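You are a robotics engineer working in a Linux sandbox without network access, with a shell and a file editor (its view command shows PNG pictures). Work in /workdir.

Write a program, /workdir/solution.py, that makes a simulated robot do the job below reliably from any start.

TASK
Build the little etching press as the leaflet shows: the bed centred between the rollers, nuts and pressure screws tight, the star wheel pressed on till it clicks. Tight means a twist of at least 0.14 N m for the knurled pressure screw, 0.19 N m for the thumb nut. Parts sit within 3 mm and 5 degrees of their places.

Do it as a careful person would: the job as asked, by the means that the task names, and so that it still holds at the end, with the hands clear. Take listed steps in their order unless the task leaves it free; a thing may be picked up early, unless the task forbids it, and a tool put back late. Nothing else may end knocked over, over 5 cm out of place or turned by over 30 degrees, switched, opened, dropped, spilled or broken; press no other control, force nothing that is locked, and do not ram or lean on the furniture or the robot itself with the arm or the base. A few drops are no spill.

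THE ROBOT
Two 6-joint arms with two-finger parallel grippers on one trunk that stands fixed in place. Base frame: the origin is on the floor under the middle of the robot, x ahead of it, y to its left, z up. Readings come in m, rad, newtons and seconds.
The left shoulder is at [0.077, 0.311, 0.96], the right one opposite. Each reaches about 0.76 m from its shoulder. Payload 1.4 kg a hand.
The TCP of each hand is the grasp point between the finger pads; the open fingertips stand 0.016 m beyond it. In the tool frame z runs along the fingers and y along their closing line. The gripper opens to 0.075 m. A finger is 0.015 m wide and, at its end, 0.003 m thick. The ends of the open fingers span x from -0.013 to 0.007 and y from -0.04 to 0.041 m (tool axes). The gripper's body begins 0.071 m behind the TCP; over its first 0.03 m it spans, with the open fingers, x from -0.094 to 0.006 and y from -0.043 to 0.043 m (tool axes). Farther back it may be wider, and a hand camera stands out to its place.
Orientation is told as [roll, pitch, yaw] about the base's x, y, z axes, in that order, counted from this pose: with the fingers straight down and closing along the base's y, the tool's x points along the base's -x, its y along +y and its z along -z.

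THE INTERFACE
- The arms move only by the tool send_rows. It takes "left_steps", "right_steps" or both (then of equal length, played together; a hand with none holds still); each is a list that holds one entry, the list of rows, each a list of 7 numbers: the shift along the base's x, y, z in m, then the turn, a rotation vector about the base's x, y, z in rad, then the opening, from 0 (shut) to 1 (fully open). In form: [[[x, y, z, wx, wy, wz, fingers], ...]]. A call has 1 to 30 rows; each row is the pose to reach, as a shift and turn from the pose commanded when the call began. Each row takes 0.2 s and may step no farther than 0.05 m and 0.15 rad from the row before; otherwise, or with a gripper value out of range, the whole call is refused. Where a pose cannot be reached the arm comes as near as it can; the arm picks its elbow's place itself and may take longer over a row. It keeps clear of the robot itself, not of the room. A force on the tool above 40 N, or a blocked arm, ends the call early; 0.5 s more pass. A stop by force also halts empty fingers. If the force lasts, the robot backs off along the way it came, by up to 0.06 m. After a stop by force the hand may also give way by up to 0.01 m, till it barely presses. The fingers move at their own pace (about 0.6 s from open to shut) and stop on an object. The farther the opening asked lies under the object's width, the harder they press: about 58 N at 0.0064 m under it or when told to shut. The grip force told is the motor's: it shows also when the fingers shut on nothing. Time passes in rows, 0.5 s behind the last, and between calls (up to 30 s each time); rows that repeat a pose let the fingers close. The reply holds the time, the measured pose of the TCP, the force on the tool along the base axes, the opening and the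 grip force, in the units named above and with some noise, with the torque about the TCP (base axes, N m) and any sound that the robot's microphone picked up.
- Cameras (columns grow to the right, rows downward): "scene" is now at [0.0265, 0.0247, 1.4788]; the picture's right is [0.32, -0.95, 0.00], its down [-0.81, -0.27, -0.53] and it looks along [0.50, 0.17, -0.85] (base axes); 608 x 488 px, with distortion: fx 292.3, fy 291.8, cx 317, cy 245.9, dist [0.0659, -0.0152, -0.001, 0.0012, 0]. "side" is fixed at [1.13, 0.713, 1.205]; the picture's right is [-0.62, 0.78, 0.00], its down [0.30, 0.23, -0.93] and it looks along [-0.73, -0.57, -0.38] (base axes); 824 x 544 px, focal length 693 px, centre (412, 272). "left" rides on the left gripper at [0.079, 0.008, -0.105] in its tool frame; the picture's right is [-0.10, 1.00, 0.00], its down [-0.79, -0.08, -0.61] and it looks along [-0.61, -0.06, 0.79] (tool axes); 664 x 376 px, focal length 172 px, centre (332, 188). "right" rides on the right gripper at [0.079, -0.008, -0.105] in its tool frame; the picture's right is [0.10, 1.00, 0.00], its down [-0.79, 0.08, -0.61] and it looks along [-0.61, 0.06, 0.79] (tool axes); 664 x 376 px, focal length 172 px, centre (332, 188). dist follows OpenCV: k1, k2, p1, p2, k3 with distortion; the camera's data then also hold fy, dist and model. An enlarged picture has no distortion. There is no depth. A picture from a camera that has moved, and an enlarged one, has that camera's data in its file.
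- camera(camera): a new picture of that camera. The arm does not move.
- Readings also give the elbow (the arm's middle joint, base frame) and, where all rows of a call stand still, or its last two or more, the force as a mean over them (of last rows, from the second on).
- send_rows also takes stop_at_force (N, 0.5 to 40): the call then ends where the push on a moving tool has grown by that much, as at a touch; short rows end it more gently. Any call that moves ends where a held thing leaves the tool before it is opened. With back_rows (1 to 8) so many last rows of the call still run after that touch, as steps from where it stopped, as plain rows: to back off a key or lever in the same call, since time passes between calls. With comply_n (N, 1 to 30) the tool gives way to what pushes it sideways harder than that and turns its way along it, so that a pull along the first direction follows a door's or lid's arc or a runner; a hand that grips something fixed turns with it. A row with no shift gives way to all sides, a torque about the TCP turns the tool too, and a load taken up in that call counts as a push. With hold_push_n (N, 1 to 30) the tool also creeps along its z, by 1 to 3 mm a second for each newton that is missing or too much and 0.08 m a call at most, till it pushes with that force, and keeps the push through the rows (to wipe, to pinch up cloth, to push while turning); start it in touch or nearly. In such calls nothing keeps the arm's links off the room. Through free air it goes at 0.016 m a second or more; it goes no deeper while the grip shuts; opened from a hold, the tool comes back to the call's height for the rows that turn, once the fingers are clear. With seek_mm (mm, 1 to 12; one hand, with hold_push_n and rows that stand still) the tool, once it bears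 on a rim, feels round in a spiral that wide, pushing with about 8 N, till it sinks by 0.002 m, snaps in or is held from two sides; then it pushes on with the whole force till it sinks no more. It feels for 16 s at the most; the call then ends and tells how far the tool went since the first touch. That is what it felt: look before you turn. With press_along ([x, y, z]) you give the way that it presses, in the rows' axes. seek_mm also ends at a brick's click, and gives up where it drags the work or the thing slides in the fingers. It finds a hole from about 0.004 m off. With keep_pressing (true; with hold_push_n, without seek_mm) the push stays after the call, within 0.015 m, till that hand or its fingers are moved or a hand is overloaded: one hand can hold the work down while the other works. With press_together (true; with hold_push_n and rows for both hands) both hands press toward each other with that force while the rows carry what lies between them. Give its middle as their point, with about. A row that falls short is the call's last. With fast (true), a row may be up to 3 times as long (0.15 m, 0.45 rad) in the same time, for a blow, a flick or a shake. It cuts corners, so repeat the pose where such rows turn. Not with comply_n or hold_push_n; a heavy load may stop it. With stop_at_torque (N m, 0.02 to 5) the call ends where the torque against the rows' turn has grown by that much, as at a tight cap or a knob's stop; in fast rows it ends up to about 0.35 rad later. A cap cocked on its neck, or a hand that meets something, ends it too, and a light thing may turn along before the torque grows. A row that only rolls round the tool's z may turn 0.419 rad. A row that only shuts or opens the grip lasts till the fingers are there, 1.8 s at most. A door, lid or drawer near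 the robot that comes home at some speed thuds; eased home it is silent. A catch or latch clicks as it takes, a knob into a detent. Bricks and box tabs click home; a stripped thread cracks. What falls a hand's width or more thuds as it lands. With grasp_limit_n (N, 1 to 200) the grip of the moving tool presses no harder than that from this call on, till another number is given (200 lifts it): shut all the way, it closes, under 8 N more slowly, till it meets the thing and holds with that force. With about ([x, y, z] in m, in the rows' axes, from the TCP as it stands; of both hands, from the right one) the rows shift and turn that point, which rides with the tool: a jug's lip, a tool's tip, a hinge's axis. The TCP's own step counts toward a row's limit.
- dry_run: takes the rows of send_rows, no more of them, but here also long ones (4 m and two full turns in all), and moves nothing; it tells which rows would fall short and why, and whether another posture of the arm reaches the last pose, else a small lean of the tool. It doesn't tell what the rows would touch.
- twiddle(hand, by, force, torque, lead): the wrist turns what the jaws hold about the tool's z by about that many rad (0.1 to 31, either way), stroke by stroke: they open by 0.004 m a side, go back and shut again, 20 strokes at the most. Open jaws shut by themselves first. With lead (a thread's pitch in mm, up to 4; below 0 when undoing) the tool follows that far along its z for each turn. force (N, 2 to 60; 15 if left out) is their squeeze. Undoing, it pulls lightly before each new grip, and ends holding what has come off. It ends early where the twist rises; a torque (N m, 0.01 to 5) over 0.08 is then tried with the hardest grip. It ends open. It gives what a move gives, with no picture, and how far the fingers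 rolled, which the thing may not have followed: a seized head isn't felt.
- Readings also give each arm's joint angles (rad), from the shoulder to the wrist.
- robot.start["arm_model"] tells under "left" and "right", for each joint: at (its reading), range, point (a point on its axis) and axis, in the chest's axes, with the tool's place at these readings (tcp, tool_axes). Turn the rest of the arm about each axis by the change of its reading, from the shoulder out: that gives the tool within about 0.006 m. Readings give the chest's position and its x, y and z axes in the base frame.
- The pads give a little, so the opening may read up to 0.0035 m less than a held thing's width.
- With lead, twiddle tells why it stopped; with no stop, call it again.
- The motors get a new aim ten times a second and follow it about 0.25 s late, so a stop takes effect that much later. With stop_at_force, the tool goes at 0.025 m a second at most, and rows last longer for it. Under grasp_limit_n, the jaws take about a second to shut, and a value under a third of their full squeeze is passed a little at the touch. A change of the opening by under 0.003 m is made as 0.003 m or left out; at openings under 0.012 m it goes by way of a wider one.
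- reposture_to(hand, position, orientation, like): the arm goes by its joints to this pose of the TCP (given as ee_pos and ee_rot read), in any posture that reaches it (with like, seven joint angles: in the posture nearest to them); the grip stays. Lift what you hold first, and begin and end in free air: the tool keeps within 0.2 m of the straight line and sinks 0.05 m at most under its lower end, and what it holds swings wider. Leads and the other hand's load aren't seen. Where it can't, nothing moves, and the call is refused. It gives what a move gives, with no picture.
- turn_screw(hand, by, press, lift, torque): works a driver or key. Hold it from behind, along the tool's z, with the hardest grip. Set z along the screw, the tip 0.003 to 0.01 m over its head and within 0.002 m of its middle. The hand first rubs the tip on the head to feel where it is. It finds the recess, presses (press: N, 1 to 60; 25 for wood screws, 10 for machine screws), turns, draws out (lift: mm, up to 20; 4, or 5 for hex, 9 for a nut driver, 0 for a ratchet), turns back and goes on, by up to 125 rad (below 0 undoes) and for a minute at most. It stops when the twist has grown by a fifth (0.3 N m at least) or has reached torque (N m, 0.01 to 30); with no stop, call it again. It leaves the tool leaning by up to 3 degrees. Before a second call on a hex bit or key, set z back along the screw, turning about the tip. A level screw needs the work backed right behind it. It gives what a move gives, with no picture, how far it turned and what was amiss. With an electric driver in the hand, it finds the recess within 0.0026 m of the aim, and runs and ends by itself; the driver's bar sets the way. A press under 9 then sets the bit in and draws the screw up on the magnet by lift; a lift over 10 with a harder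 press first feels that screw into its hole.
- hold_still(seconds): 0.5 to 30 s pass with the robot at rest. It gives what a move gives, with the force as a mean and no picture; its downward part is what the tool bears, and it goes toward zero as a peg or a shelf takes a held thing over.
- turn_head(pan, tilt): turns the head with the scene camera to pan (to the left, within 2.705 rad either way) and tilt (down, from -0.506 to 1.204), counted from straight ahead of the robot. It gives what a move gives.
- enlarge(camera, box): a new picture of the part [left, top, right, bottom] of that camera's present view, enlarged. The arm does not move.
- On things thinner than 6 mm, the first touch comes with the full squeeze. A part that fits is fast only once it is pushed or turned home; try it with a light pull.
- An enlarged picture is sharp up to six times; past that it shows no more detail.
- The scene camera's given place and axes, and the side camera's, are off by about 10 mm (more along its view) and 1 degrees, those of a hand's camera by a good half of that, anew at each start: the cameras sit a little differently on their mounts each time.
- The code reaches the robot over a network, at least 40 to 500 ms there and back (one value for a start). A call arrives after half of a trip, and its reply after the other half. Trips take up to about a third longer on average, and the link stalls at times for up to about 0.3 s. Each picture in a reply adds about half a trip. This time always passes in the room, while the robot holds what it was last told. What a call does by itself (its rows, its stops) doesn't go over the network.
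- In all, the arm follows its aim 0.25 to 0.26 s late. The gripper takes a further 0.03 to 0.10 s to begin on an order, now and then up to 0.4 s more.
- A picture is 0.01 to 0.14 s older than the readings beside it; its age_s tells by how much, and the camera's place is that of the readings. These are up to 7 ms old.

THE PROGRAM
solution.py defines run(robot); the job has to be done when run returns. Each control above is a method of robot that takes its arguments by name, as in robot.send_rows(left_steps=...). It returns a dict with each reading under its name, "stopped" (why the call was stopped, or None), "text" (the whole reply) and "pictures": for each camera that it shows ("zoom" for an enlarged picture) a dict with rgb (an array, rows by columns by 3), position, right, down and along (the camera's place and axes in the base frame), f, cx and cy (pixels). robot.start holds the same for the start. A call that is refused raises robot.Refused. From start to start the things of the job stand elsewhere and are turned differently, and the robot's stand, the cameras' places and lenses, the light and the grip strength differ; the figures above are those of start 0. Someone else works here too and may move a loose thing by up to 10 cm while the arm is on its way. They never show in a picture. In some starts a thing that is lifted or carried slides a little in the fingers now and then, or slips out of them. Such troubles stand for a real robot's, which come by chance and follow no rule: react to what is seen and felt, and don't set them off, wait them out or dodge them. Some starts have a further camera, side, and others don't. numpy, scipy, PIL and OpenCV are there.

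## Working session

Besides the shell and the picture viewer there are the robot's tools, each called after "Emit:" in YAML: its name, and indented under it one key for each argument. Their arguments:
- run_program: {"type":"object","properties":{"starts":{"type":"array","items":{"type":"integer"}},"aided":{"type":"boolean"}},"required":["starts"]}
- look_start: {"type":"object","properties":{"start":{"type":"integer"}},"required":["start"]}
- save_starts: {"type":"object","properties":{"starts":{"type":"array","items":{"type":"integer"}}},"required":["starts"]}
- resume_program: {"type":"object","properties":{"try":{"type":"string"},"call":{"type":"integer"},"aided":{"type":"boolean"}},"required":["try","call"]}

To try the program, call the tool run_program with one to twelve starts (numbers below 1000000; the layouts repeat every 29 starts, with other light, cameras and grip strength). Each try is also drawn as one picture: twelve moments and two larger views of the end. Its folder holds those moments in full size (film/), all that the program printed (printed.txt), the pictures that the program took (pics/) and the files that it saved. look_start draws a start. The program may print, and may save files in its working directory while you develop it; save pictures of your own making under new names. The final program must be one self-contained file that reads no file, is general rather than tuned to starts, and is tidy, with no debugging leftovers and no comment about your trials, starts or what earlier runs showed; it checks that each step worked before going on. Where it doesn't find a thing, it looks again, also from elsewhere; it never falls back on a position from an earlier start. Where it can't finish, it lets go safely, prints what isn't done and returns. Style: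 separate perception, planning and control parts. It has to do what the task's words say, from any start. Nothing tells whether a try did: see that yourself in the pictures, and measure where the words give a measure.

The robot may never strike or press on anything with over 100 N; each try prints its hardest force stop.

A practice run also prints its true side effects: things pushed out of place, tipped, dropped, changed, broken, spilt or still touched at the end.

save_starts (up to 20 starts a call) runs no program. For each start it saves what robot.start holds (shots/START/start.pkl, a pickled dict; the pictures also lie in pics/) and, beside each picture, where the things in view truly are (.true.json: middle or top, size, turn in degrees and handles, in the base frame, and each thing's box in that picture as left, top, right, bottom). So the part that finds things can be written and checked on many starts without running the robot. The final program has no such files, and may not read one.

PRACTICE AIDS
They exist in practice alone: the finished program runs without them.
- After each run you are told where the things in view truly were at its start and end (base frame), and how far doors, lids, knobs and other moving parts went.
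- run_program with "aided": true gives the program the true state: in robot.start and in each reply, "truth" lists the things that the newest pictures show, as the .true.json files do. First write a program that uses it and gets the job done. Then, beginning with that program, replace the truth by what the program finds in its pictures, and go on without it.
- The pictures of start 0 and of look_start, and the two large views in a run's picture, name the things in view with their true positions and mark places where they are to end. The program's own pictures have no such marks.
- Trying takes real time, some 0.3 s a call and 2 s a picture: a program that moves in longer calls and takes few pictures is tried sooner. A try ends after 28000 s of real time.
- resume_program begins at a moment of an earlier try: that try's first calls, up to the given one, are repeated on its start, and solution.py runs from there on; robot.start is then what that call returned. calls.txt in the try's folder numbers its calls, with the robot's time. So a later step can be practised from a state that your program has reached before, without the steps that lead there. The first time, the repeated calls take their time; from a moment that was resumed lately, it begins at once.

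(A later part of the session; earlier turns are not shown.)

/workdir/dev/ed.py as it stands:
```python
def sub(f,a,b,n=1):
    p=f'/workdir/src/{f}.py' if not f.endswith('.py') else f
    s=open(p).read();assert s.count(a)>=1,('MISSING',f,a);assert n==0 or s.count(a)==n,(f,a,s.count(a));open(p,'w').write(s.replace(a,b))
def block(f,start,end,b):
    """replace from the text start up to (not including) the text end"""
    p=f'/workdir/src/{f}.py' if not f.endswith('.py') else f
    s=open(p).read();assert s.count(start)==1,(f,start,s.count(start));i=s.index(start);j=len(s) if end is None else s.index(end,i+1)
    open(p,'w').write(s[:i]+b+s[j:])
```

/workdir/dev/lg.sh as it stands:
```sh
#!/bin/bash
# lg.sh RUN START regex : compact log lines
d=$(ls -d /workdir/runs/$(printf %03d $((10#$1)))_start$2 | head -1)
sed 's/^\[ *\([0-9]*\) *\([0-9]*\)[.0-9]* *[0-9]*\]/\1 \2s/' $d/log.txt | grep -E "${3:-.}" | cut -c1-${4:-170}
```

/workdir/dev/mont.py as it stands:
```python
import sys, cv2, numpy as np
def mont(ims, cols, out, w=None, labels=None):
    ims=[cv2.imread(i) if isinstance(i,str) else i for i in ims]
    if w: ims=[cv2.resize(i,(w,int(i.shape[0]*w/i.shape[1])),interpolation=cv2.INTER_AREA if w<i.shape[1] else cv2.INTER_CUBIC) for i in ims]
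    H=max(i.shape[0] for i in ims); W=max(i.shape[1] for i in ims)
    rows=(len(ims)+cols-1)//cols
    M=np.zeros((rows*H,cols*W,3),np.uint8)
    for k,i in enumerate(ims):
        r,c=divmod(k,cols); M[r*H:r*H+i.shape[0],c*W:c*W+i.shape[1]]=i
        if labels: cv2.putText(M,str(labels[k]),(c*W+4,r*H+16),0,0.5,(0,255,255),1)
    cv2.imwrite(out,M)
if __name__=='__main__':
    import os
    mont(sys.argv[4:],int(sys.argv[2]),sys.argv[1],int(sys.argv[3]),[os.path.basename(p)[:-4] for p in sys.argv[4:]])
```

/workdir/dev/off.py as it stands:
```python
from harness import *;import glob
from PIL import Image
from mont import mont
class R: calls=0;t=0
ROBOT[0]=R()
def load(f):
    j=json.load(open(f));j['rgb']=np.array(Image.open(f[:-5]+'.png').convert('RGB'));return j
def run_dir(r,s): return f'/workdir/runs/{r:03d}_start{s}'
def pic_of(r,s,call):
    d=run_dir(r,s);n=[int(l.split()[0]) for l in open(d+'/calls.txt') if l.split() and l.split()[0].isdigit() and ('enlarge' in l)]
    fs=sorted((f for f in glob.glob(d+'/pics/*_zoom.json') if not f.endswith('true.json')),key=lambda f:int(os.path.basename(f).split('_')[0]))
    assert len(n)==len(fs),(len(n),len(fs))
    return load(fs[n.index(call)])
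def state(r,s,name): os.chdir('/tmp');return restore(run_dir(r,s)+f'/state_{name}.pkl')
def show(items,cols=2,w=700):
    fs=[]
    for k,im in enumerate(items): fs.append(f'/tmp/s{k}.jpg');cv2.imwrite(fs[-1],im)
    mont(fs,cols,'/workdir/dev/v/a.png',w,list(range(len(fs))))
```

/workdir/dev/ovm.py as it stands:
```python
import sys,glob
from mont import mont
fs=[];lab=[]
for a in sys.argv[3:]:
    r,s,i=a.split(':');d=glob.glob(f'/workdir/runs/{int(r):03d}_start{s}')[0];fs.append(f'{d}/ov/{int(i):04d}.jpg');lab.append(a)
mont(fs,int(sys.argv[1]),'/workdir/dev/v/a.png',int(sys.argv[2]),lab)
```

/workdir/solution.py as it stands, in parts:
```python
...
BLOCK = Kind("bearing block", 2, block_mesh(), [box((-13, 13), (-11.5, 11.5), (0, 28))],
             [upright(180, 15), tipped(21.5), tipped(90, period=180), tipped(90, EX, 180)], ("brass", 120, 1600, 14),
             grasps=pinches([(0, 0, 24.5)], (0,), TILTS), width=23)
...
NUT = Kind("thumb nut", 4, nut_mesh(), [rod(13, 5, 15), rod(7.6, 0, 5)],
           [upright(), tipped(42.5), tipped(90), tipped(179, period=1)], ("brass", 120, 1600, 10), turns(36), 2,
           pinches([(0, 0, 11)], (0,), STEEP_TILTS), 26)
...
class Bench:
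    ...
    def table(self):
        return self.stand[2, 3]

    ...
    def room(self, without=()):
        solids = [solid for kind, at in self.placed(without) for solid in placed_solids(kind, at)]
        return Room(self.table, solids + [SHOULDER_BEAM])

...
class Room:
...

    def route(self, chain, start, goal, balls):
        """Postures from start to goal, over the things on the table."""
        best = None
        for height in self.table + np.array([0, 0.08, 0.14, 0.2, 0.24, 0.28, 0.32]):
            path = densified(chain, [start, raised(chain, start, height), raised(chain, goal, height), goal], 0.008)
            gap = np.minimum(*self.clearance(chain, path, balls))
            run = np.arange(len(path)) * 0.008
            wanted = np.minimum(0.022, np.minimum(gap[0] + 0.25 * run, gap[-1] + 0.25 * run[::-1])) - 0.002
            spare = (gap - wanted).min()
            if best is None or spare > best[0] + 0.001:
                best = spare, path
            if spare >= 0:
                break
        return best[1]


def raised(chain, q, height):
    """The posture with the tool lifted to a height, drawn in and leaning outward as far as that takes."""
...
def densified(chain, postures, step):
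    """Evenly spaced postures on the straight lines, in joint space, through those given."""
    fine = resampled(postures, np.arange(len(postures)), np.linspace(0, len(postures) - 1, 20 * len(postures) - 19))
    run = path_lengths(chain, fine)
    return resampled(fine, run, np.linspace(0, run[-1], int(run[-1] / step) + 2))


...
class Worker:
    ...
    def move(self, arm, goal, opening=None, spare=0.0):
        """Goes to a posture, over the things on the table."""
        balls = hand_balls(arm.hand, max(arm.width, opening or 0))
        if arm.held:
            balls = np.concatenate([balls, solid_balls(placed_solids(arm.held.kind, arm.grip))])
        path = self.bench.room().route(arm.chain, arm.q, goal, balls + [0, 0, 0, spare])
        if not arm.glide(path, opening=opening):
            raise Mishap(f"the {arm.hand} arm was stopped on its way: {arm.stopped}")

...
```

Emit:
run_program:
  starts: [113,114]

```text
start 113: the program ran to its end; ended at 2266 s after 1190 calls; force stops 0; side effects: none; picture: runs/049_start113/film.png
truly, at the start (base frame, m): press stand middle [0.59, 0.076, 0.825], turned -93.0 degrees; long drive roller middle [0.506, 0.417, 0.765], turned -9.0 degrees; short pressure roller middle [0.581, 0.403, 0.765], turned 151.0 degrees; press bed middle [0.525, 0.254, 0.751], turned -96.0 degrees; bearing block middle [0.435, 0.143, 0.754], turned 117.0 degrees; bridge middle [0.746, 0.326, 0.748], turned -102.0 degrees; bearing block middle [0.541, -0.299, 0.754], turned 111.0 degrees; bridge middle [0.371, 0.327, 0.748], turned 176.0 degrees; knurled pressure screw middle [0.598, -0.268, 0.768], turned -87.0 degrees; thumb nut middle [0.368, -0.185, 0.747], turned -101.0 degrees; thumb nut middle [0.473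, -0.089, 0.747], turned -103.0 degrees; knurled pressure screw middle [0.6, -0.328, 0.768], turned -87.0 degrees; thumb nut middle [0.385, -0.298, 0.747], turned 84.0 degrees; thumb nut middle [0.472, -0.289, 0.747], turned -68.0 degrees; star wheel middle [0.602, -0.113, 0.754], turned -41.0 degrees; roller cradle middle [0.545, 0.416, 0.747], turned -110.0 degrees
truly, at the end (base frame, m): press stand middle [0.59, 0.076, 0.825], turned -93.0 degrees; long drive roller middle [0.589, 0.065, 0.812], turned -3.0 degrees; short pressure roller middle [0.59, 0.076, 0.854], turned -3.0 degrees; press bed middle [0.59, 0.077, 0.841], turned -93.0 degrees; bearing block middle [0.586, 0.017, 0.874], turned 87.0 degrees; bridge middle [0.586, 0.017, 0.898], turned -92.0 degrees; bearing block middle [0.593, 0.135, 0.874], turned 87.0 degrees; bridge middle [0.593, 0.135, 0.898], turned 87.0 degrees; knurled pressure screw middle [0.586, 0.017, 0.914], turned -33.0 degrees; thumb nut middle [0.637, 0.132, 0.909], turned -54.0 degrees; thumb nut middle [0.631, 0.014, 0.909], turned -87.0 degrees; knurled pressure screw middle [0.593, 0.135, 0.914], turned -56.0 degrees; thumb nut middle [0.543, 0.019, 0.909], turned 49.0 degrees; thumb nut middle [0.549, 0.137, 0.909], turned -52.0 degrees; star wheel middle [0.585, -0.008, 0.812], turned -3.0 degrees; roller cradle middle [0.545, 0.416, 0.747], turned -110.0 degrees
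trouble: the pressure screw is not in the hand
the press is built

start 114: the program ran to its end; ended at 2978 s after 1212 calls; force stops 0; side effects: none; picture: runs/049_start114/film.png
truly, at the start (base frame, m): press stand middle [0.519, 0.198, 0.825], turned -96.0 degrees; long drive roller middle [0.448, 0.529, 0.765], turned -4.0 degrees; short pressure roller middle [0.524, 0.522, 0.765], turned 157.0 degrees; press bed middle [0.513, 0.372, 0.751], turned -90.0 degrees; bearing block middle [0.354, 0.258, 0.754], turned -73.0 degrees; bridge middle [0.668, 0.624, 0.748], turned 143.0 degrees; bearing block middle [0.633, 0.001, 0.754], turned -88.0 degrees; bridge middle [0.701, 0.422, 0.748], turned 69.0 degrees; knurled pressure screw middle [0.566, -0.177, 0.768], turned -118.0 degrees; thumb nut middle [0.314, 0.025, 0.747], turned -82.0 degrees; thumb nut middle [0.453, -0.137, 0.747], turned -98.0 degrees; knurled pressure screw middle [0.537, -0.23, 0.768], turned -118.0 degrees; thumb nut middle [0.386, -0.156, 0.747], turned -79.0 degrees; thumb nut middle [0.319, -0.134, 0.747], turned -106.0 degrees; star wheel middle [0.455, 0.009, 0.754], turned -57.0 degrees; roller cradle middle [0.487, 0.531, 0.747], turned -104.0 degrees
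truly, at the end (base frame, m): press stand middle [0.519, 0.198, 0.825], turned -96.0 degrees; long drive roller middle [0.518, 0.185, 0.812], turned -6.0 degrees; short pressure roller middle [0.519, 0.198, 0.854], turned -6.0 degrees; press bed middle [0.52, 0.197, 0.841], turned -96.0 degrees; bearing block middle [0.525, 0.257, 0.874], turned -96.0 degrees; bridge middle [0.514, 0.139, 0.898], turned 84.0 degrees; bearing block middle [0.513, 0.14, 0.874], turned -96.0 degrees; bridge middle [0.526, 0.257, 0.898], turned 84.0 degrees; knurled pressure screw middle [0.566, -0.177, 0.768], turned -118.0 degrees; thumb nut middle [0.569, 0.252, 0.909], turned 3.0 degrees; thumb nut middle [0.482, 0.261, 0.909], turned -65.0 degrees; knurled pressure screw middle [0.537, -0.23, 0.768], turned -118.0 degrees; thumb nut middle [0.557, 0.135, 0.909], turned -27.0 degrees; thumb nut middle [0.211, -0.023, 0.053], turned -148.0 degrees; star wheel middle [0.455, 0.009, 0.754], turned -57.0 degrees; roller cradle middle [0.487, 0.531, 0.747], turned -104.0 degrees
trouble: the left arm was stopped on its way: stopped in row 7 (left hand): the held thing left the tool; the commanded pose is now the measured one
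trouble: no thumb nut is in sight
trouble: no thumb nut is in sight
trouble: no thumb nut is in sight
trouble: no thumb nut is in sight
trouble: no thumb nut is in sight
trouble: no thumb nut is in sight
trouble: no thumb nut is in sight
trouble: no thumb nut is in sight
stopped: too many tries
not done: thumb nut, pressure screw, pressure screw, star wheel
```

```bash
cd /workdir; grep -n "left the tool" runs/049_start114/calls.txt | cut -c1-200; head -3 runs/049_start114/calls.txt | cut -c1-300; for d in runs/04[0-68]_start*; do [ -f $d/log.txt ] || continue; grep -H "STOP.*left the tool" $d/log.txt | while read l; do c=$(echo "$l" | sed 's/.*:\[ *\([0-9]*\).*/\1/'); echo "$(basename $d) $(echo $l | sed 's/.*STOP//' | cut -c1-35) | $(grep -E "^($c|$((c+1))|$((c+2))) " $d/moves.txt | head -1 | cut -c1-50)"; done; done
```

```text
1 0.9 s reposture_to
2 2.0 s reposture_to
3 5.2 s send_rows
041_start21  stopped in row 5 (left hand): the  | 353 l 18 1 q  -368   552  1278   709  1844   325 |
041_start5  stopped in row 13 (left hand): the | 1313 l 15 0 q   304   421  1690   286  1248  -311 
041_start5  stopped in row 13 (left hand): the | 1329 l 15 0 q   235   482  1565   444  1008  -633 
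041_start5  stopped in row 13 (left hand): the | 1344 l 15 0 q   240   470  1589   412  1027  -597 
041_start5  stopped in row 13 (left hand): the | 1374 l 15 0 q   236   487  1555   455  1004  -632 
041_start5  stopped in row 15 (left hand): the | 1389 l 15 0 q   208   592  1413   625   898  -778 
041_start5  stopped in row 13 (left hand): the | 1439 l 15 0 q   241   467  1588   412  1031  -589 
041_start5  stopped in row 13 (left hand): the | 1455 l 15 0 q   239   476  1573   431  1023  -583 
041_start5  stopped in row 13 (left hand): the | 1471 l 15 0 q   230   491  1546   468   986  -656 
041_start5  stopped in row 13 (left hand): the | 1500 l 15 0 q   236   486  1553   460  1008  -636 
041_start5  stopped in row 13 (left hand): the | 1551 l 15 0 q   242   471  1585   416  1034  -563 
041_start5  stopped in row 16 (left hand): the | 1611 l 15 0 q   181   674  1221   826   824  -953 
041_start5  stopped in row 13 (left hand): the | 1640 l 15 0 q   242   467  1593   407  1032  -592 
041_start8  stopped in row 12 (right hand): th | 1094 r 17 0 q   502   280  1878   262  1800   375 
041_start8  stopped in row 12 (right hand): th | 1133 r 17 0 q   502   281  1884   253  1798   368 
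041_start8  stopped in row 12 (right hand): th | 1154 r 17 0 q   499   279  1884   254  1791   363 
041_start8  stopped in row 12 (right hand): th | 1174 r 17 0 q   499   279  1878   263  1789   364 
041_start8  stopped in row 12 (right hand): th | 1212 r 17 0 q   495   280  1878   261  1762   297 
041_start8  stopped in row 12 (right hand): th | 1231 r 17 0 q   501   278  1880   258  1794   367 
041_start8  stopped in row 12 (right hand): th | 1257 r 17 0 q   484   282  1871   271  1730   277 
041_start8  stopped in row 12 (right hand): th | 1276 r 17 0 q   500   280  1881   256  1791   364 
041_start8  stopped in row 12 (right hand): th | 1295 r 17 0 q   500   277  1884   253  1791   362 
041_start8  stopped in row 12 (right hand): th | 1314 r 17 0 q   500   282  1874   267  1793   367 
041_start8  stopped in row 12 (right hand): th | 1352 r 17 0 q   499   290  1867   274  1779   313 
041_start8  stopped in row 12 (right hand): th | 1372 r 17 0 q   501   277  1888   247  1793   364 
041_start8  stopped in row 12 (right hand): th | 1393 r 17 0 q   500   276  1888   248  1792   363 
044_start20  stopped in row 7 (left hand): the  | 131 l 34 1 q   -68   619   987  1423  1612  1381 |
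046_start10  stopped in row 9 (left hand): the  | 118 l 35 1 q   221   551  1128  1291  1600  1420 |
046_start10  stopped in row 5 (left hand): the  | 785 l 4 0 q   683   354  1641  1198  1496 -1814 | 
046_start12  stopped in row 8 (right hand): the | 226 r 7 1 q   -89   971  1053  1136  1286 -1515 | 
046_start20  stopped in row 5 (right hand): the | 623 r 13 1 q   547   -79  2102   540  1861   454 |
048_start12  stopped in row 5 (left hand): the  | 337 l 20 1 q  1070   683  1106   525  1314  -177 |
048_start24  stopped in row 8 (right hand): the | 413 r 7 1 q   144   541  2000    28  1663    95 | 
048_start55  stopped in row 9 (right hand): the | 252 r 14 1 q   121   537  1788   618  1708   713 |
048_start55  stopped in row 12 (left hand): the | 359 l 22 1 q   258   335  1507   962  2048   953 |
048_start55  stopped in row 6 (left hand): the  | 856 l 19 1 q   961   740   866   930  1507  -107 |
048_start55  stopped in row 22 (right hand): th | 1510 r 21 1 q   248   989  1856  -922  1070  1772 
```

```bash
cd /workdir/dev; cp ../solution.py final_049.py; python - <<'E'
from ed import *
sub('h_room','''    def route(self, chain, start, goal, balls):
        """Postures from start to goal, over the things on the table."""
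        best = None
        for height in self.table + np.array([0, 0.08, 0.14, 0.2, 0.24, 0.28, 0.32]):
            path = densified(chain, [start, raised(chain, start, height), raised(chain, goal, height), goal], 0.008)
''','''    def route(self, chain, start, goal, balls, climbs=(0,)):
        """Postures from start to goal, over the things on the table, with the climb spread over a share of the way."""
        best = None
        for height, share in itertools.product(self.table + np.array([0, 0.08, 0.14, 0.2, 0.24, 0.28, 0.32]), climbs):
            crest = raised(chain, start + share * (goal - start), height)
            path = densified(chain, [start, crest, raised(chain, goal, height), goal], 0.008)
''')
sub('l_worker','''        path = self.bench.room().route(arm.chain, arm.q, goal, balls + [0, 0, 0, spare])
''','''        climbs = (0.6, 0.4, 0.2, 0) if arm.held and arm.held.kind in (BLOCK, NUT) else (0,)
        path = self.bench.room().route(arm.chain, arm.q, goal, balls + [0, 0, 0, spare], climbs)
''')
E
cp stub.py ../solution.py; cat stub.py
python - <<'E'
from off import *
ims=[pic_of(48,55,c)['rgb'][...,::-1] for c in [int(l.split()[0]) for l in open(run_dir(48,55)+'/calls.txt') if 'enlarge' in l and 1510<int(l.split()[0])<1560][:12]]
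show(ims,4,400)
E
```

```text
import sys; sys.path.insert(0,'/workdir/dev')
import harness
def run(robot): harness.main(robot)
```

View /workdir/dev/v/a.png

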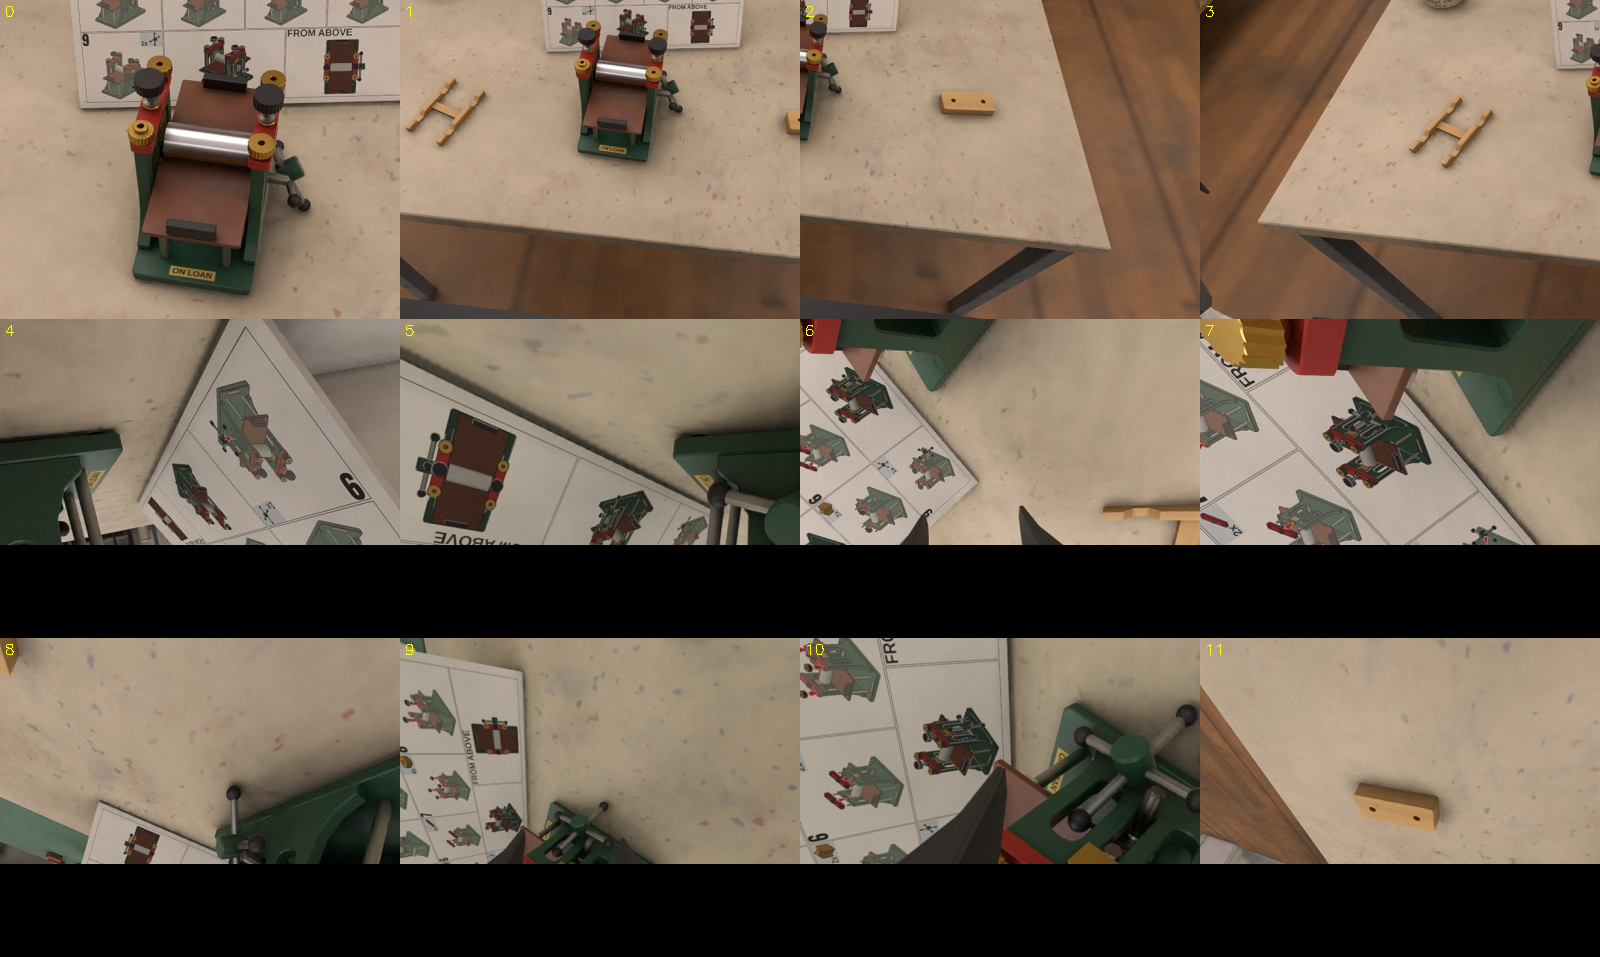

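Emit:
run_program:
  starts: [116,117,118,119,120,121,122,123]
  aided: true

```text
start 116: the program ran to its end; ended at 1832 s after 1046 calls; force stops 0; side effects: none; picture: runs/050_start116/film.png
truly, at the start (base frame, m): press stand middle [0.424, 0.134, 0.825], turned 95.0 degrees; long drive roller middle [0.345, 0.425, 0.765], turned 6.0 degrees; short pressure roller middle [0.422, 0.432, 0.765], turned 167.0 degrees; press bed middle [0.495, 0.295, 0.751], turned -90.0 degrees; bearing block middle [0.317, -0.131, 0.754], turned -45.0 degrees; bridge middle [0.649, 0.407, 0.748], turned -15.0 degrees; bearing block middle [0.497, -0.239, 0.754], turned -16.0 degrees; bridge middle [0.523, 0.562, 0.748], turned 83.0 degrees; knurled pressure screw middle [0.611, -0.203, 0.768], turned -98.0 degrees; thumb nut middle [0.389, -0.128, 0.747], turned -110.0 degrees; thumb nut middle [0.37, -0.072, 0.747], turned -68.0 degrees; knurled pressure screw middle [0.603, -0.263, 0.768], turned -98.0 degrees; thumb nut middle [0.426, -0.184, 0.747], turned -81.0 degrees; thumb nut middle [0.439, -0.259, 0.747], turned -118.0 degrees; star wheel middle [0.511, -0.046, 0.754], turned -39.0 degrees; roller cradle middle [0.384, 0.435, 0.747], turned -94.0 degrees
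truly, at the end (base frame, m): press stand middle [0.424, 0.134, 0.825], turned 95.0 degrees; long drive roller middle [0.424, 0.123, 0.812], turned 4.0 degrees; short pressure roller middle [0.424, 0.134, 0.854], turned -175.0 degrees; press bed middle [0.425, 0.135, 0.841], turned -85.0 degrees; bearing block middle [0.419, 0.193, 0.874], turned -85.0 degrees; bridge middle [0.429, 0.074, 0.898], turned -85.0 degrees; bearing block middle [0.428, 0.075, 0.874], turned -85.0 degrees; bridge middle [0.419, 0.193, 0.898], turned 96.0 degrees; knurled pressure screw middle [0.419, 0.193, 0.914], turned -33.0 degrees; thumb nut middle [0.472, 0.079, 0.909], turned -68.0 degrees; thumb nut middle [0.463, 0.196, 0.909], turned -34.0 degrees; knurled pressure screw middle [0.429, 0.074, 0.914], turned -31.0 degrees; thumb nut middle [0.385, 0.071, 0.909], turned -72.0 degrees; thumb nut middle [0.375, 0.189, 0.909], turned -108.0 degrees; star wheel middle [0.43, 0.05, 0.812], turned -178.0 degrees; roller cradle middle [0.383, 0.435, 0.747], turned -94.0 degrees
the press is built

start 117: the program ran to its end; ended at 2024 s after 1084 calls; force stops 0; side effects: none; picture: runs/050_start117/film.png
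truly, at the start (base frame, m): press stand middle [0.525, 0.059, 0.825], turned -91.0 degrees; long drive roller middle [0.382, 0.364, 0.765], turned -11.0 degrees; short pressure roller middle [0.457, 0.347, 0.765], turned 150.0 degrees; press bed middle [0.486, 0.197, 0.751], turned -90.0 degrees; bearing block middle [0.328, -0.046, 0.754], turned 11.0 degrees; bridge middle [0.586, 0.512, 0.748], turned 154.0 degrees; bearing block middle [0.329, -0.405, 0.754], turned 56.0 degrees; bridge middle [0.615, 0.369, 0.748], turned -118.0 degrees; knurled pressure screw middle [0.578, -0.315, 0.768], turned -75.0 degrees; thumb nut middle [0.453, -0.193, 0.747], turned -99.0 degrees; thumb nut middle [0.355, -0.234, 0.747], turned -109.0 degrees; knurled pressure screw middle [0.593, -0.373, 0.768], turned -75.0 degrees; thumb nut middle [0.449, -0.269, 0.747], turned -60.0 degrees; thumb nut middle [0.517, -0.387, 0.747], turned 122.0 degrees; star wheel middle [0.57, -0.184, 0.754], turned -63.0 degrees; roller cradle middle [0.422, 0.361, 0.747], turned -111.0 degrees
truly, at the end (base frame, m): press stand middle [0.525, 0.059, 0.825], turned -91.0 degrees; long drive roller middle [0.524, 0.049, 0.812], turned -1.0 degrees; short pressure roller middle [0.524, 0.059, 0.854], turned -1.0 degrees; press bed middle [0.524, 0.059, 0.841], turned -91.0 degrees; bearing block middle [0.526, 0.118, 0.874], turned 89.0 degrees; bridge middle [0.524, -0.001, 0.898], turned 89.0 degrees; bearing block middle [0.524, 0.001, 0.874], turned -91.0 degrees; bridge middle [0.526, 0.119, 0.898], turned -91.0 degrees; knurled pressure screw middle [0.526, 0.119, 0.914], turned -21.0 degrees; thumb nut middle [0.568, 0.0, 0.909], turned -69.0 degrees; thumb nut middle [0.569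, 0.118, 0.909], turned -63.0 degrees; knurled pressure screw middle [0.524, -0.001, 0.914], turned -22.0 degrees; thumb nut middle [0.481, 0.119, 0.909], turned -15.0 degrees; thumb nut middle [0.48, 0.001, 0.909], turned 127.0 degrees; star wheel middle [0.523, -0.025, 0.812], turned 179.0 degrees; roller cradle middle [0.421, 0.361, 0.747], turned -111.0 degrees
trouble: the right arm was stopped on its way: stopped in row 8 (right hand): the held thing left the tool; the commanded pose is now the measured one
trouble: the thumb nut is not where it was
the press is built

start 118: the program ran to its end; ended at 301 s after 222 calls; force stops 0; side effects: none; picture: runs/050_start118/film.png
truly, at the start (base frame, m): press stand middle [0.508, 0.079, 0.825], turned -81.0 degrees; long drive roller middle [0.481, 0.414, 0.765], turned 29.0 degrees; short pressure roller middle [0.549, 0.449, 0.765], turned -171.0 degrees; press bed middle [0.466, 0.244, 0.751], turned -95.0 degrees; bearing block middle [0.311, 0.165, 0.754], turned -104.0 degrees; bridge middle [0.629, 0.345, 0.748], turned -7.0 degrees; bearing block middle [0.339, 0.013, 0.754], turned 121.0 degrees; bridge middle [0.664, 0.225, 0.748], turned 45.0 degrees; knurled pressure screw middle [0.674, -0.112, 0.768], turned -128.0 degrees; thumb nut middle [0.381, -0.197, 0.747], turned 84.0 degrees; thumb nut middle [0.362, -0.082, 0.747], turned -114.0 degrees; knurled pressure screw middle [0.636, -0.159, 0.768], turned -128.0 degrees; thumb nut middle [0.327, -0.312, 0.747], turned -91.0 degrees; thumb nut middle [0.479, -0.322, 0.747], turned -57.0 degrees; star wheel middle [0.479, -0.101, 0.754], turned -174.0 degrees; roller cradle middle [0.513, 0.437, 0.747], turned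 -71.0 degrees
truly, at the end (base frame, m): press stand middle [0.508, 0.079, 0.825], turned -81.0 degrees; long drive roller middle [0.51, 0.067, 0.812], turned 9.0 degrees; short pressure roller middle [0.507, 0.08, 0.854], turned -171.0 degrees; press bed middle [0.507, 0.078, 0.841], turned -81.0 degrees; bearing block middle [0.311, 0.165, 0.754], turned -104.0 degrees; bridge middle [0.629, 0.345, 0.748], turned -7.0 degrees; bearing block middle [0.339, 0.013, 0.754], turned 121.0 degrees; bridge middle [0.664, 0.225, 0.748], turned 45.0 degrees; knurled pressure screw middle [0.674, -0.112, 0.768], turned -128.0 degrees; thumb nut middle [0.381, -0.197, 0.747], turned 84.0 degrees; thumb nut middle [0.362, -0.082, 0.747], turned -114.0 degrees; knurled pressure screw middle [0.636, -0.159, 0.768], turned -128.0 degrees; thumb nut middle [0.327, -0.312, 0.747], turned -91.0 degrees; thumb nut middle [0.479, -0.322, 0.747], turned -57.0 degrees; star wheel middle [0.479, -0.101, 0.754], turned -174.0 degrees; screw holder middle [0.655, -0.136, 0.75], turned -128.0 degrees
trouble: the bearing block is not where it was
trouble: the bearing block does not lie as it seemed to
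trouble: the bearing block does not lie as it seemed to

start 119: the program ran to its end; ended at 1988 s after 1015 calls; force stops 0; side effects: none; picture: runs/050_start119/film.png
truly, at the start (base frame, m): press stand middle [0.565, 0.089, 0.825], turned 79.0 degrees; long drive roller middle [0.343, 0.442, 0.765], turned -6.0 degrees; short pressure roller middle [0.42, 0.433, 0.765], turned 155.0 degrees; press bed middle [0.48, 0.281, 0.751], turned -99.0 degrees; bearing block middle [0.371, 0.142, 0.754], turned -155.0 degrees; bridge middle [0.541, 0.412, 0.748], turned 116.0 degrees; bearing block middle [0.684, -0.164, 0.754], turned 66.0 degrees; bridge middle [0.69, 0.28, 0.748], turned -136.0 degrees; knurled pressure screw middle [0.601, -0.246, 0.768], turned -58.0 degrees; thumb nut middle [0.341, -0.133, 0.747], turned -110.0 degrees; thumb nut middle [0.322, -0.19, 0.747], turned -122.0 degrees; knurled pressure screw middle [0.633, -0.297, 0.768], turned -58.0 degrees; thumb nut middle [0.35, -0.244, 0.747], turned -53.0 degrees; thumb nut middle [0.432, -0.265, 0.747], turned -86.0 degrees; star wheel middle [0.475, -0.106, 0.754], turned -78.0 degrees; roller cradle middle [0.383, 0.443, 0.747], turned -106.0 degrees
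truly, at the end (base frame, m): press stand middle [0.565, 0.089, 0.825], turned 79.0 degrees; long drive roller middle [0.563, 0.077, 0.812], turned -11.0 degrees; short pressure roller middle [0.565, 0.088, 0.854], turned -11.0 degrees; press bed middle [0.564, 0.088, 0.841], turned -101.0 degrees; bearing block middle [0.554, 0.031, 0.874], turned -101.0 degrees; bridge middle [0.577, 0.147, 0.898], turned 80.0 degrees; bearing block middle [0.576, 0.147, 0.874], turned 80.0 degrees; bridge middle [0.554, 0.031, 0.898], turned -100.0 degrees; knurled pressure screw middle [0.577, 0.147, 0.914], turned -40.0 degrees; thumb nut middle [0.619, 0.139, 0.909], turned -30.0 degrees; thumb nut middle [0.597, 0.023, 0.909], turned -59.0 degrees; knurled pressure screw middle [0.633, -0.297, 0.768], turned -58.0 degrees; thumb nut middle [0.533, 0.155, 0.909], turned 14.0 degrees; thumb nut middle [0.511, 0.039, 0.909], turned -78.0 degrees; star wheel middle [0.475, -0.106, 0.754], turned -78.0 degrees; leaflet middle [0.828, -0.012, 0.873], turned -88.0 degrees
trouble: the pressure screw is not on its thread
trouble: the pressure screw is not on its thread
trouble: the pressure screw is not on its thread

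start 120: the program ran to its end; ended at 387 s after 228 calls; force stops 0; side effects: none; picture: runs/050_start120/film.png
truly, at the start (base frame, m): press stand middle [0.474, 0.035, 0.825], turned -86.0 degrees; long drive roller middle [0.38, 0.364, 0.765], turned 8.0 degrees; short pressure roller middle [0.456, 0.374, 0.765], turned 169.0 degrees; press bed middle [0.485, 0.183, 0.751], turned -94.0 degrees; bearing block middle [0.392, -0.449, 0.754], turned 28.0 degrees; bridge middle [0.623, 0.456, 0.748], turned 160.0 degrees; bearing block middle [0.315, 0.012, 0.754], turned -49.0 degrees; bridge middle [0.677, 0.108, 0.748], turned 152.0 degrees; knurled pressure screw middle [0.565, -0.325, 0.768], turned -98.0 degrees; thumb nut middle [0.381, -0.229, 0.747], turned -61.0 degrees; thumb nut middle [0.43, -0.227, 0.747], turned -88.0 degrees; knurled pressure screw middle [0.557, -0.384, 0.768], turned -98.0 degrees; thumb nut middle [0.317, -0.247, 0.747], turned -120.0 degrees; thumb nut middle [0.473, -0.299, 0.747], turned 83.0 degrees; star wheel middle [0.563, -0.15, 0.754], turned -44.0 degrees; roller cradle middle [0.418, 0.375, 0.747], turned -92.0 degrees
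truly, at the end (base frame, m): press stand middle [0.474, 0.035, 0.825], turned -86.0 degrees; long drive roller middle [0.476, 0.024, 0.812], turned 4.0 degrees; short pressure roller middle [0.474, 0.035, 0.854], turned 4.0 degrees; press bed middle [0.475, 0.034, 0.841], turned -86.0 degrees; bearing block middle [0.392, -0.449, 0.754], turned 28.0 degrees; bridge middle [0.623, 0.456, 0.748], turned 160.0 degrees; bearing block middle [0.315, 0.012, 0.754], turned -49.0 degrees; bridge middle [0.677, 0.108, 0.748], turned 152.0 degrees; knurled pressure screw middle [0.565, -0.325, 0.768], turned -98.0 degrees; thumb nut middle [0.381, -0.229, 0.747], turned -61.0 degrees; thumb nut middle [0.43, -0.227, 0.747], turned -88.0 degrees; knurled pressure screw middle [0.557, -0.384, 0.768], turned -98.0 degrees; thumb nut middle [0.317, -0.247, 0.747], turned -120.0 degrees; thumb nut middle [0.473, -0.299, 0.747], turned 83.0 degrees; star wheel middle [0.563, -0.15, 0.754], turned -44.0 degrees; roller cradle middle [0.417, 0.375, 0.747], turned -92.0 degrees
trouble: the bearing block is not where it was
trouble: the bearing block is not where it was
trouble: the bearing block is not where it was

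start 121: the program ran to its end; ended at 2206 s after 1204 calls; force stops 0; side effects: none; picture: runs/050_start121/film.png
truly, at the start (base frame, m): press stand middle [0.544, 0.152, 0.825], turned -88.0 degrees; long drive roller middle [0.451, 0.441, 0.765], turned 15.0 degrees; short pressure roller middle [0.526, 0.459, 0.765], turned 176.0 degrees; press bed middle [0.542, 0.292, 0.751], turned -88.0 degrees; bearing block middle [0.378, -0.008, 0.754], turned 40.0 degrees; bridge middle [0.358, 0.377, 0.748], turned 18.0 degrees; bearing block middle [0.683, -0.038, 0.754], turned -37.0 degrees; bridge middle [0.686, 0.204, 0.748], turned 1.0 degrees; knurled pressure screw middle [0.713, -0.156, 0.768], turned -69.0 degrees; thumb nut middle [0.404, -0.098, 0.747], turned -101.0 degrees; thumb nut middle [0.559, -0.17, 0.747], turned -74.0 degrees; knurled pressure screw middle [0.734, -0.212, 0.768], turned -69.0 degrees; thumb nut middle [0.544, -0.257, 0.747], turned -67.0 degrees; thumb nut middle [0.601, -0.258, 0.747], turned -67.0 degrees; star wheel middle [0.55, -0.037, 0.754], turned -159.0 degrees; roller cradle middle [0.488, 0.456, 0.747], turned -85.0 degrees
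truly, at the end (base frame, m): press stand middle [0.544, 0.128, 0.825], turned -88.0 degrees; long drive roller middle [0.545, 0.118, 0.812], turned -178.0 degrees; short pressure roller middle [0.544, 0.128, 0.854], turned 2.0 degrees; press bed middle [0.582, 0.131, 0.841], turned -88.0 degrees; bearing block middle [0.542, 0.187, 0.874], turned 92.0 degrees; bridge middle [0.543, 0.188, 0.898], turned 93.0 degrees; bearing block middle [0.547, 0.07, 0.874], turned -88.0 degrees; bridge middle [0.546, 0.07, 0.898], turned 92.0 degrees; knurled pressure screw middle [0.543, 0.188, 0.914], turned -34.0 degrees; thumb nut middle [0.586, 0.189, 0.909], turned -50.0 degrees; thumb nut middle [0.59, 0.071, 0.909], turned -46.0 degrees; knurled pressure screw middle [0.546, 0.07, 0.914], turned -34.0 degrees; thumb nut middle [0.502, 0.068, 0.909], turned -53.0 degrees; thumb nut middle [0.498, 0.186, 0.909], turned -45.0 degrees; star wheel middle [0.547, 0.044, 0.812], turned -178.0 degrees; roller cradle middle [0.487, 0.456, 0.747], turned -85.0 degrees
trouble: the left arm was stopped on its way: stopped in row 8 (left hand): the held thing left the tool; the commanded pose is now the measured one
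the press is built

start 122: the program ran to its end; ended at 1778 s after 1024 calls; force stops 0; side effects: none; picture: runs/050_start122/film.png
truly, at the start (base frame, m): press stand middle [0.445, 0.034, 0.825], turned -93.0 degrees; long drive roller middle [0.483, 0.375, 0.765], turned 24.0 degrees; short pressure roller middle [0.554, 0.404, 0.765], turned -176.0 degrees; press bed middle [0.448, 0.214, 0.751], turned -84.0 degrees; bearing block middle [0.374, -0.081, 0.754], turned -96.0 degrees; bridge middle [0.643, 0.162, 0.748], turned -162.0 degrees; bearing block middle [0.399, -0.412, 0.754], turned 57.0 degrees; bridge middle [0.686, 0.287, 0.748], turned 111.0 degrees; knurled pressure screw middle [0.519, -0.319, 0.768], turned -70.0 degrees; thumb nut middle [0.43, -0.195, 0.747], turned -113.0 degrees; thumb nut middle [0.438, -0.26, 0.747], turned -77.0 degrees; knurled pressure screw middle [0.54, -0.375, 0.768], turned -70.0 degrees; thumb nut middle [0.321, -0.222, 0.747], turned -73.0 degrees; thumb nut middle [0.37, -0.296, 0.747], turned -93.0 degrees; star wheel middle [0.552, -0.176, 0.754], turned -35.0 degrees; roller cradle middle [0.517, 0.395, 0.747], turned -76.0 degrees
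truly, at the end (base frame, m): press stand middle [0.445, 0.034, 0.825], turned -93.0 degrees; long drive roller middle [0.445, 0.024, 0.812], turned -4.0 degrees; short pressure roller middle [0.445, 0.035, 0.854], turned 177.0 degrees; press bed middle [0.445, 0.036, 0.841], turned -93.0 degrees; bearing block middle [0.449, 0.093, 0.874], turned -93.0 degrees; bridge middle [0.441, -0.026, 0.898], turned -93.0 degrees; bearing block middle [0.442, -0.024, 0.874], turned 87.0 degrees; bridge middle [0.449, 0.092, 0.898], turned 87.0 degrees; knurled pressure screw middle [0.441, -0.026, 0.914], turned -27.0 degrees; thumb nut middle [0.493, 0.091, 0.909], turned -83.0 degrees; thumb nut middle [0.405, 0.095, 0.909], turned -60.0 degrees; knurled pressure screw middle [0.449, 0.092, 0.914], turned 1.0 degrees; thumb nut middle [0.486, -0.027, 0.909], turned -148.0 degrees; thumb nut middle [0.398, -0.022, 0.909], turned -91.0 degrees; star wheel middle [0.44, -0.05, 0.812], turned -4.0 degrees; screw holder middle [0.524, -0.346, 0.75], turned -68.0 degrees
trouble: the bearing block is not where it was
the press is built

start 123: the program ran to its end; ended at 2007 s after 1119 calls; force stops 0; side effects: none; picture: runs/050_start123/film.png
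truly, at the start (base frame, m): press stand middle [0.534, 0.077, 0.825], turned -87.0 degrees; long drive roller middle [0.377, 0.412, 0.765], turned 0.0 degrees; short pressure roller middle [0.453, 0.41, 0.765], turned 160.0 degrees; press bed middle [0.457, 0.244, 0.751], turned -102.0 degrees; bearing block middle [0.323, -0.235, 0.754], turned 115.0 degrees; bridge middle [0.609, 0.406, 0.748], turned -35.0 degrees; bearing block middle [0.593, -0.266, 0.754], turned 109.0 degrees; bridge middle [0.543, 0.556, 0.748], turned 55.0 degrees; knurled pressure screw middle [0.537, -0.223, 0.768], turned -91.0 degrees; thumb nut middle [0.381, -0.229, 0.747], turned -95.0 degrees; thumb nut middle [0.43, -0.145, 0.747], turned -83.0 degrees; knurled pressure screw middle [0.536, -0.283, 0.768], turned -91.0 degrees; thumb nut middle [0.384, -0.163, 0.747], turned -93.0 degrees; thumb nut middle [0.433, -0.318, 0.747], turned -83.0 degrees; star wheel middle [0.591, -0.115, 0.754], turned -178.0 degrees; roller cradle middle [0.416, 0.417, 0.747], turned -100.0 degrees
truly, at the end (base frame, m): press stand middle [0.534, 0.075, 0.825], turned -89.0 degrees; long drive roller middle [0.534, 0.064, 0.812], turned -179.0 degrees; short pressure roller middle [0.534, 0.076, 0.854], turned 1.0 degrees; press bed middle [0.534, 0.076, 0.841], turned -89.0 degrees; bearing block middle [0.533, 0.134, 0.874], turned -89.0 degrees; bridge middle [0.533, 0.134, 0.898], turned -88.0 degrees; bearing block middle [0.535, 0.016, 0.874], turned 91.0 degrees; bridge middle [0.535, 0.016, 0.898], turned 91.0 degrees; knurled pressure screw middle [0.535, 0.016, 0.914], turned -43.0 degrees; thumb nut middle [0.488, 0.133, 0.909], turned -43.0 degrees; thumb nut middle [0.579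, 0.017, 0.909], turned -59.0 degrees; knurled pressure screw middle [0.533, 0.134, 0.914], turned -49.0 degrees; thumb nut middle [0.576, 0.135, 0.909], turned -58.0 degrees; thumb nut middle [0.491, 0.015, 0.909], turned -78.0 degrees; star wheel middle [0.536, -0.009, 0.812], turned -179.0 degrees; roller cradle middle [0.415, 0.417, 0.747], turned -100.0 degrees
the press is built
```

```bash
cd /workdir; for s in 118 120 122; do echo == $s; dev/lg.sh 050 $s "MISHAP|TRANSFER bear|ADDED bear|  bearing block|MISSING|(left|right) bearing block r" 120 | head -24; done
```

```text
== 118
58 64s ADDED bearing block [301.57, 167.08, 741.32] [0.0, 0.0, 0.0] 0.730
59 64s ADDED bearing block [329.31, 15.79, 741.93] [0.0, 0.0, 0.0] 0.725
68 64s   bearing block [0.6, -0.5, -0.7] 0.3
68 64s   bearing block [0.3, 0.2, -0.1] 0.4
169 215s TRANSFER bearing block left 0.731  None tilt 10.000
171 220s lying 94 left bearing block r0 0.64 e82 f745 [325.9, 14.7, 740.7] 31.0
171 220s lying 95 left bearing block r0 0.64 e81 f745 [325.9, 14.7, 740.7] 30.9
171 220s lying 96 left bearing block r0 0.64 e81 f745 [325.9, 14.7, 740.7] 30.9
171 220s lying 97 left bearing block r0 0.64 e81 f745 [325.9, 14.7, 740.7] 30.9
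171 220s lying 98 left bearing block r0 0.64 e81 f745 [325.9, 14.7, 740.7] 30.9
171 220s lying 99 left bearing block r0 0.64 e81 f745 [325.9, 14.7, 740.6] 31.0
171 220s lying 100 left bearing block r0 0.41 e-13 f745 [335.7, 20.1, 742.2] 29.4
171 220s lying 101 left bearing block r0 0.64 e81 f745 [325.9, 14.7, 740.6] 30.9
171 220s lying 102 left bearing block r0 0.38 e-18 f745 [338.6, 21.5, 743.8] 29.6
171 220s lying 103 left bearing block r0 0.64 e81 f745 [325.9, 14.7, 740.7] 30.9
171 220s lying 104 left bearing block r22 0.48 e8 f745 [337.0, 20.8, 743.3] -151.2
171 220s lying 105 left bearing block r90 0.49 e12 f745 [312.9, 6.8, 751.9] 31.0
171 220s lying 106 left bearing block r90 0.66 e32 f745 [325.6, 17.6, 751.8] 99.0
174 222s lying 108 left bearing block r0 0.00 e-0 f697 [325.9, 14.7, 740.7] 31.0
174 222s lying 109 left bearing block r0 0.23 e-36 f697 [307.3, 20.1, 741.8] 7.9
174 222s lying 110 left bearing block r0 0.00 e-0 f697 [330.4, 16.8, 740.7] 31.0
174 222s lying 111 left bearing block r0 0.20 e-43 f697 [304.4, 20.4, 738.9] 26.2
174 222s lying 112 left bearing block r0 0.00 e-0 f697 [334.9, 18.9, 740.7] 31.0
174 222s lying 113 left bearing block r0 0.18 e-47 f697 [305.0, 20.6, 739.5] 26.1
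== 120
58 80s ADDED bearing block [310.45, 13.51, 740.72] [0.0, 0.0, 0.0] 0.758
60 80s ADDED bearing block [391.34, -446.43, 740.44] [0.0, 0.0, 0.0] 0.798
68 80s   bearing block [-0.9, 0.3, -0.4] -0.3
68 80s   bearing block [0.7, 0.3, -0.1] -0.4
163 268s TRANSFER bearing block left 0.748  None tilt 5.000
165 274s lying 92 left bearing block r0 0.83 e196 f677 [307.8, 13.6, 739.9] 41.4
171 280s lying 95 left bearing block r0 0.00 e-0 f558 [308.1, 13.8, 739.5] 41.5
171 280s lying 96 left bearing block r0 0.00 e-0 f558 [304.1, 10.9, 739.5] 41.5
171 280s lying 97 left bearing block r0 0.00 e-0 f558 [312.2, 16.7, 739.5] 41.5
171 280s lying 98 left bearing block r0 0.00 e-0 f558 [300.0, 8.0, 739.5] 41.5
171 280s lying 99 left bearing block r0 0.00 e-0 f558 [316.3, 19.7, 739.5] 41.5
171 280s lying 100 left bearing block r0 0.00 e-0 f558 [295.9, 5.1, 739.5] 41.5
171 280s lying 101 left bearing block r0 0.00 e-0 f558 [320.3, 22.6, 739.5] 41.5
171 280s lying 102 left bearing block r0 0.00 e-0 f558 [291.9, 2.2, 739.5] 41.5
171 280s lying 103 left bearing block r0 0.00 e-0 f558 [324.4, 25.5, 739.5] 41.5
171 280s MISHAP the bearing block is not where it was 
180 294s ADDED bearing block [310.62, 13.65, 740.46] [0.0, 0.0, 0.0] 0.771
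181 294s TRANSFER bearing block left 0.748  None tilt 5.000
184 308s lying 108 left bearing block r0 0.81 e180 f676 [307.6, 13.4, 739.8] 41.5
190 315s lying 111 left bearing block r0 0.00 e-0 f558 [307.4, 13.5, 739.4] 41.4
190 315s lying 112 left bearing block r0 0.00 e-0 f558 [303.3, 10.6, 739.4] 41.4
190 315s lying 113 left bearing block r0 0.00 e-0 f558 [311.4, 16.4, 739.4] 41.4
190 315s lying 114 left bearing block r0 0.00 e-0 f558 [299.3, 7.7, 739.4] 41.4
190 315s lying 115 left bearing block r0 0.00 e-0 f558 [315.5, 19.4, 739.4] 41.4
== 122
58 68s ADDED bearing block [360.33, -85.52, 742.16] [0.0, 0.0, 0.0] 0.768
60 68s ADDED bearing block [377.02, -416.97, 742.15] [0.0, 0.0, 0.0] 0.785
68 68s   bearing block [-0.6, 0.2, -0.1] -0.2
68 68s   bearing block [-0.2, 0.4, -0.2] -0.2
165 223s TRANSFER bearing block right 0.731  None tilt 10.000
168 234s lying 97 right bearing block r0 0.18 e-124 f686 [378.9, -100.7, 742.3] -5.0
168 234s lying 98 right bearing block r0 0.20 e-109 f686 [380.9, -101.0, 744.0] -16.4
168 234s lying 99 right bearing block r0 0.16 e-140 f686 [372.8, -99.9, 740.8] -6.8
168 234s lying 100 right bearing block r0 0.25 e-90 f686 [387.4, -99.4, 743.3] -13.4
168 234s lying 101 right bearing block r0 0.12 e-201 f686 [337.8, -77.3, 742.2] -6.4
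168 234s lying 102 right bearing block r0 0.21 e-106 f686 [393.8, -101.6, 742.7] -19.6
168 234s lying 103 right bearing block r0 0.12 e-199 f686 [337.8, -77.4, 742.3] -6.9
168 234s lying 104 right bearing block r0 0.28 e-69 f686 [398.1, -103.7, 742.8] -5.6
168 234s lying 105 right bearing block r0 0.15 e-174 f686 [326.4, -75.3, 743.6] -12.8
168 234s MISHAP the bearing block is not where it was 
176 242s ADDED bearing block [409.99, -125.58, 742.62] [0.0, 0.0, 0.0] 0.750
177 242s TRANSFER bearing block right 0.731  None tilt 10.000
179 248s lying 110 right bearing block r0 0.85 e215 f686 [373.6, -418.9, 741.9] 145.5
211 289s TRANSFER bearing block right 0.594  None tilt 50.000
213 293s lying 121 right bearing block r0 0.81 e165 f487 [408.4, -127.7, 740.4] -2.5
```

```bash
cd /workdir/dev; python ovm.py 3 520 050:118:94 050:118:107 050:120:92 050:120:93 050:120:94 050:120:95; cd ..; dev/lg.sh 050 120 "^1(6[5-9]|7[01]) " 150 | grep -v lying
```

```text
166 276s take 0.022 [0.3, 0.0, -0.9, -3.0, -2.4, -0.6] [-0.5, -0.5, 1.3]
167 276s close 93 left bearing block 0.70 n408 f764 [0.4, -0.0, -0.5, 3.7, 1.6, 1.5]
169 280s take 0.000 [0.5, -0.1, -0.3, 0.1, 3.2, 8.1] [0.7, 0.4, -1.2]
170 280s close 94 left bearing block 0.38 n93 f678 None
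171 280s MISHAP the bearing block is not where it was 
171 280s SNAPSHOT mishap171 call 171
```

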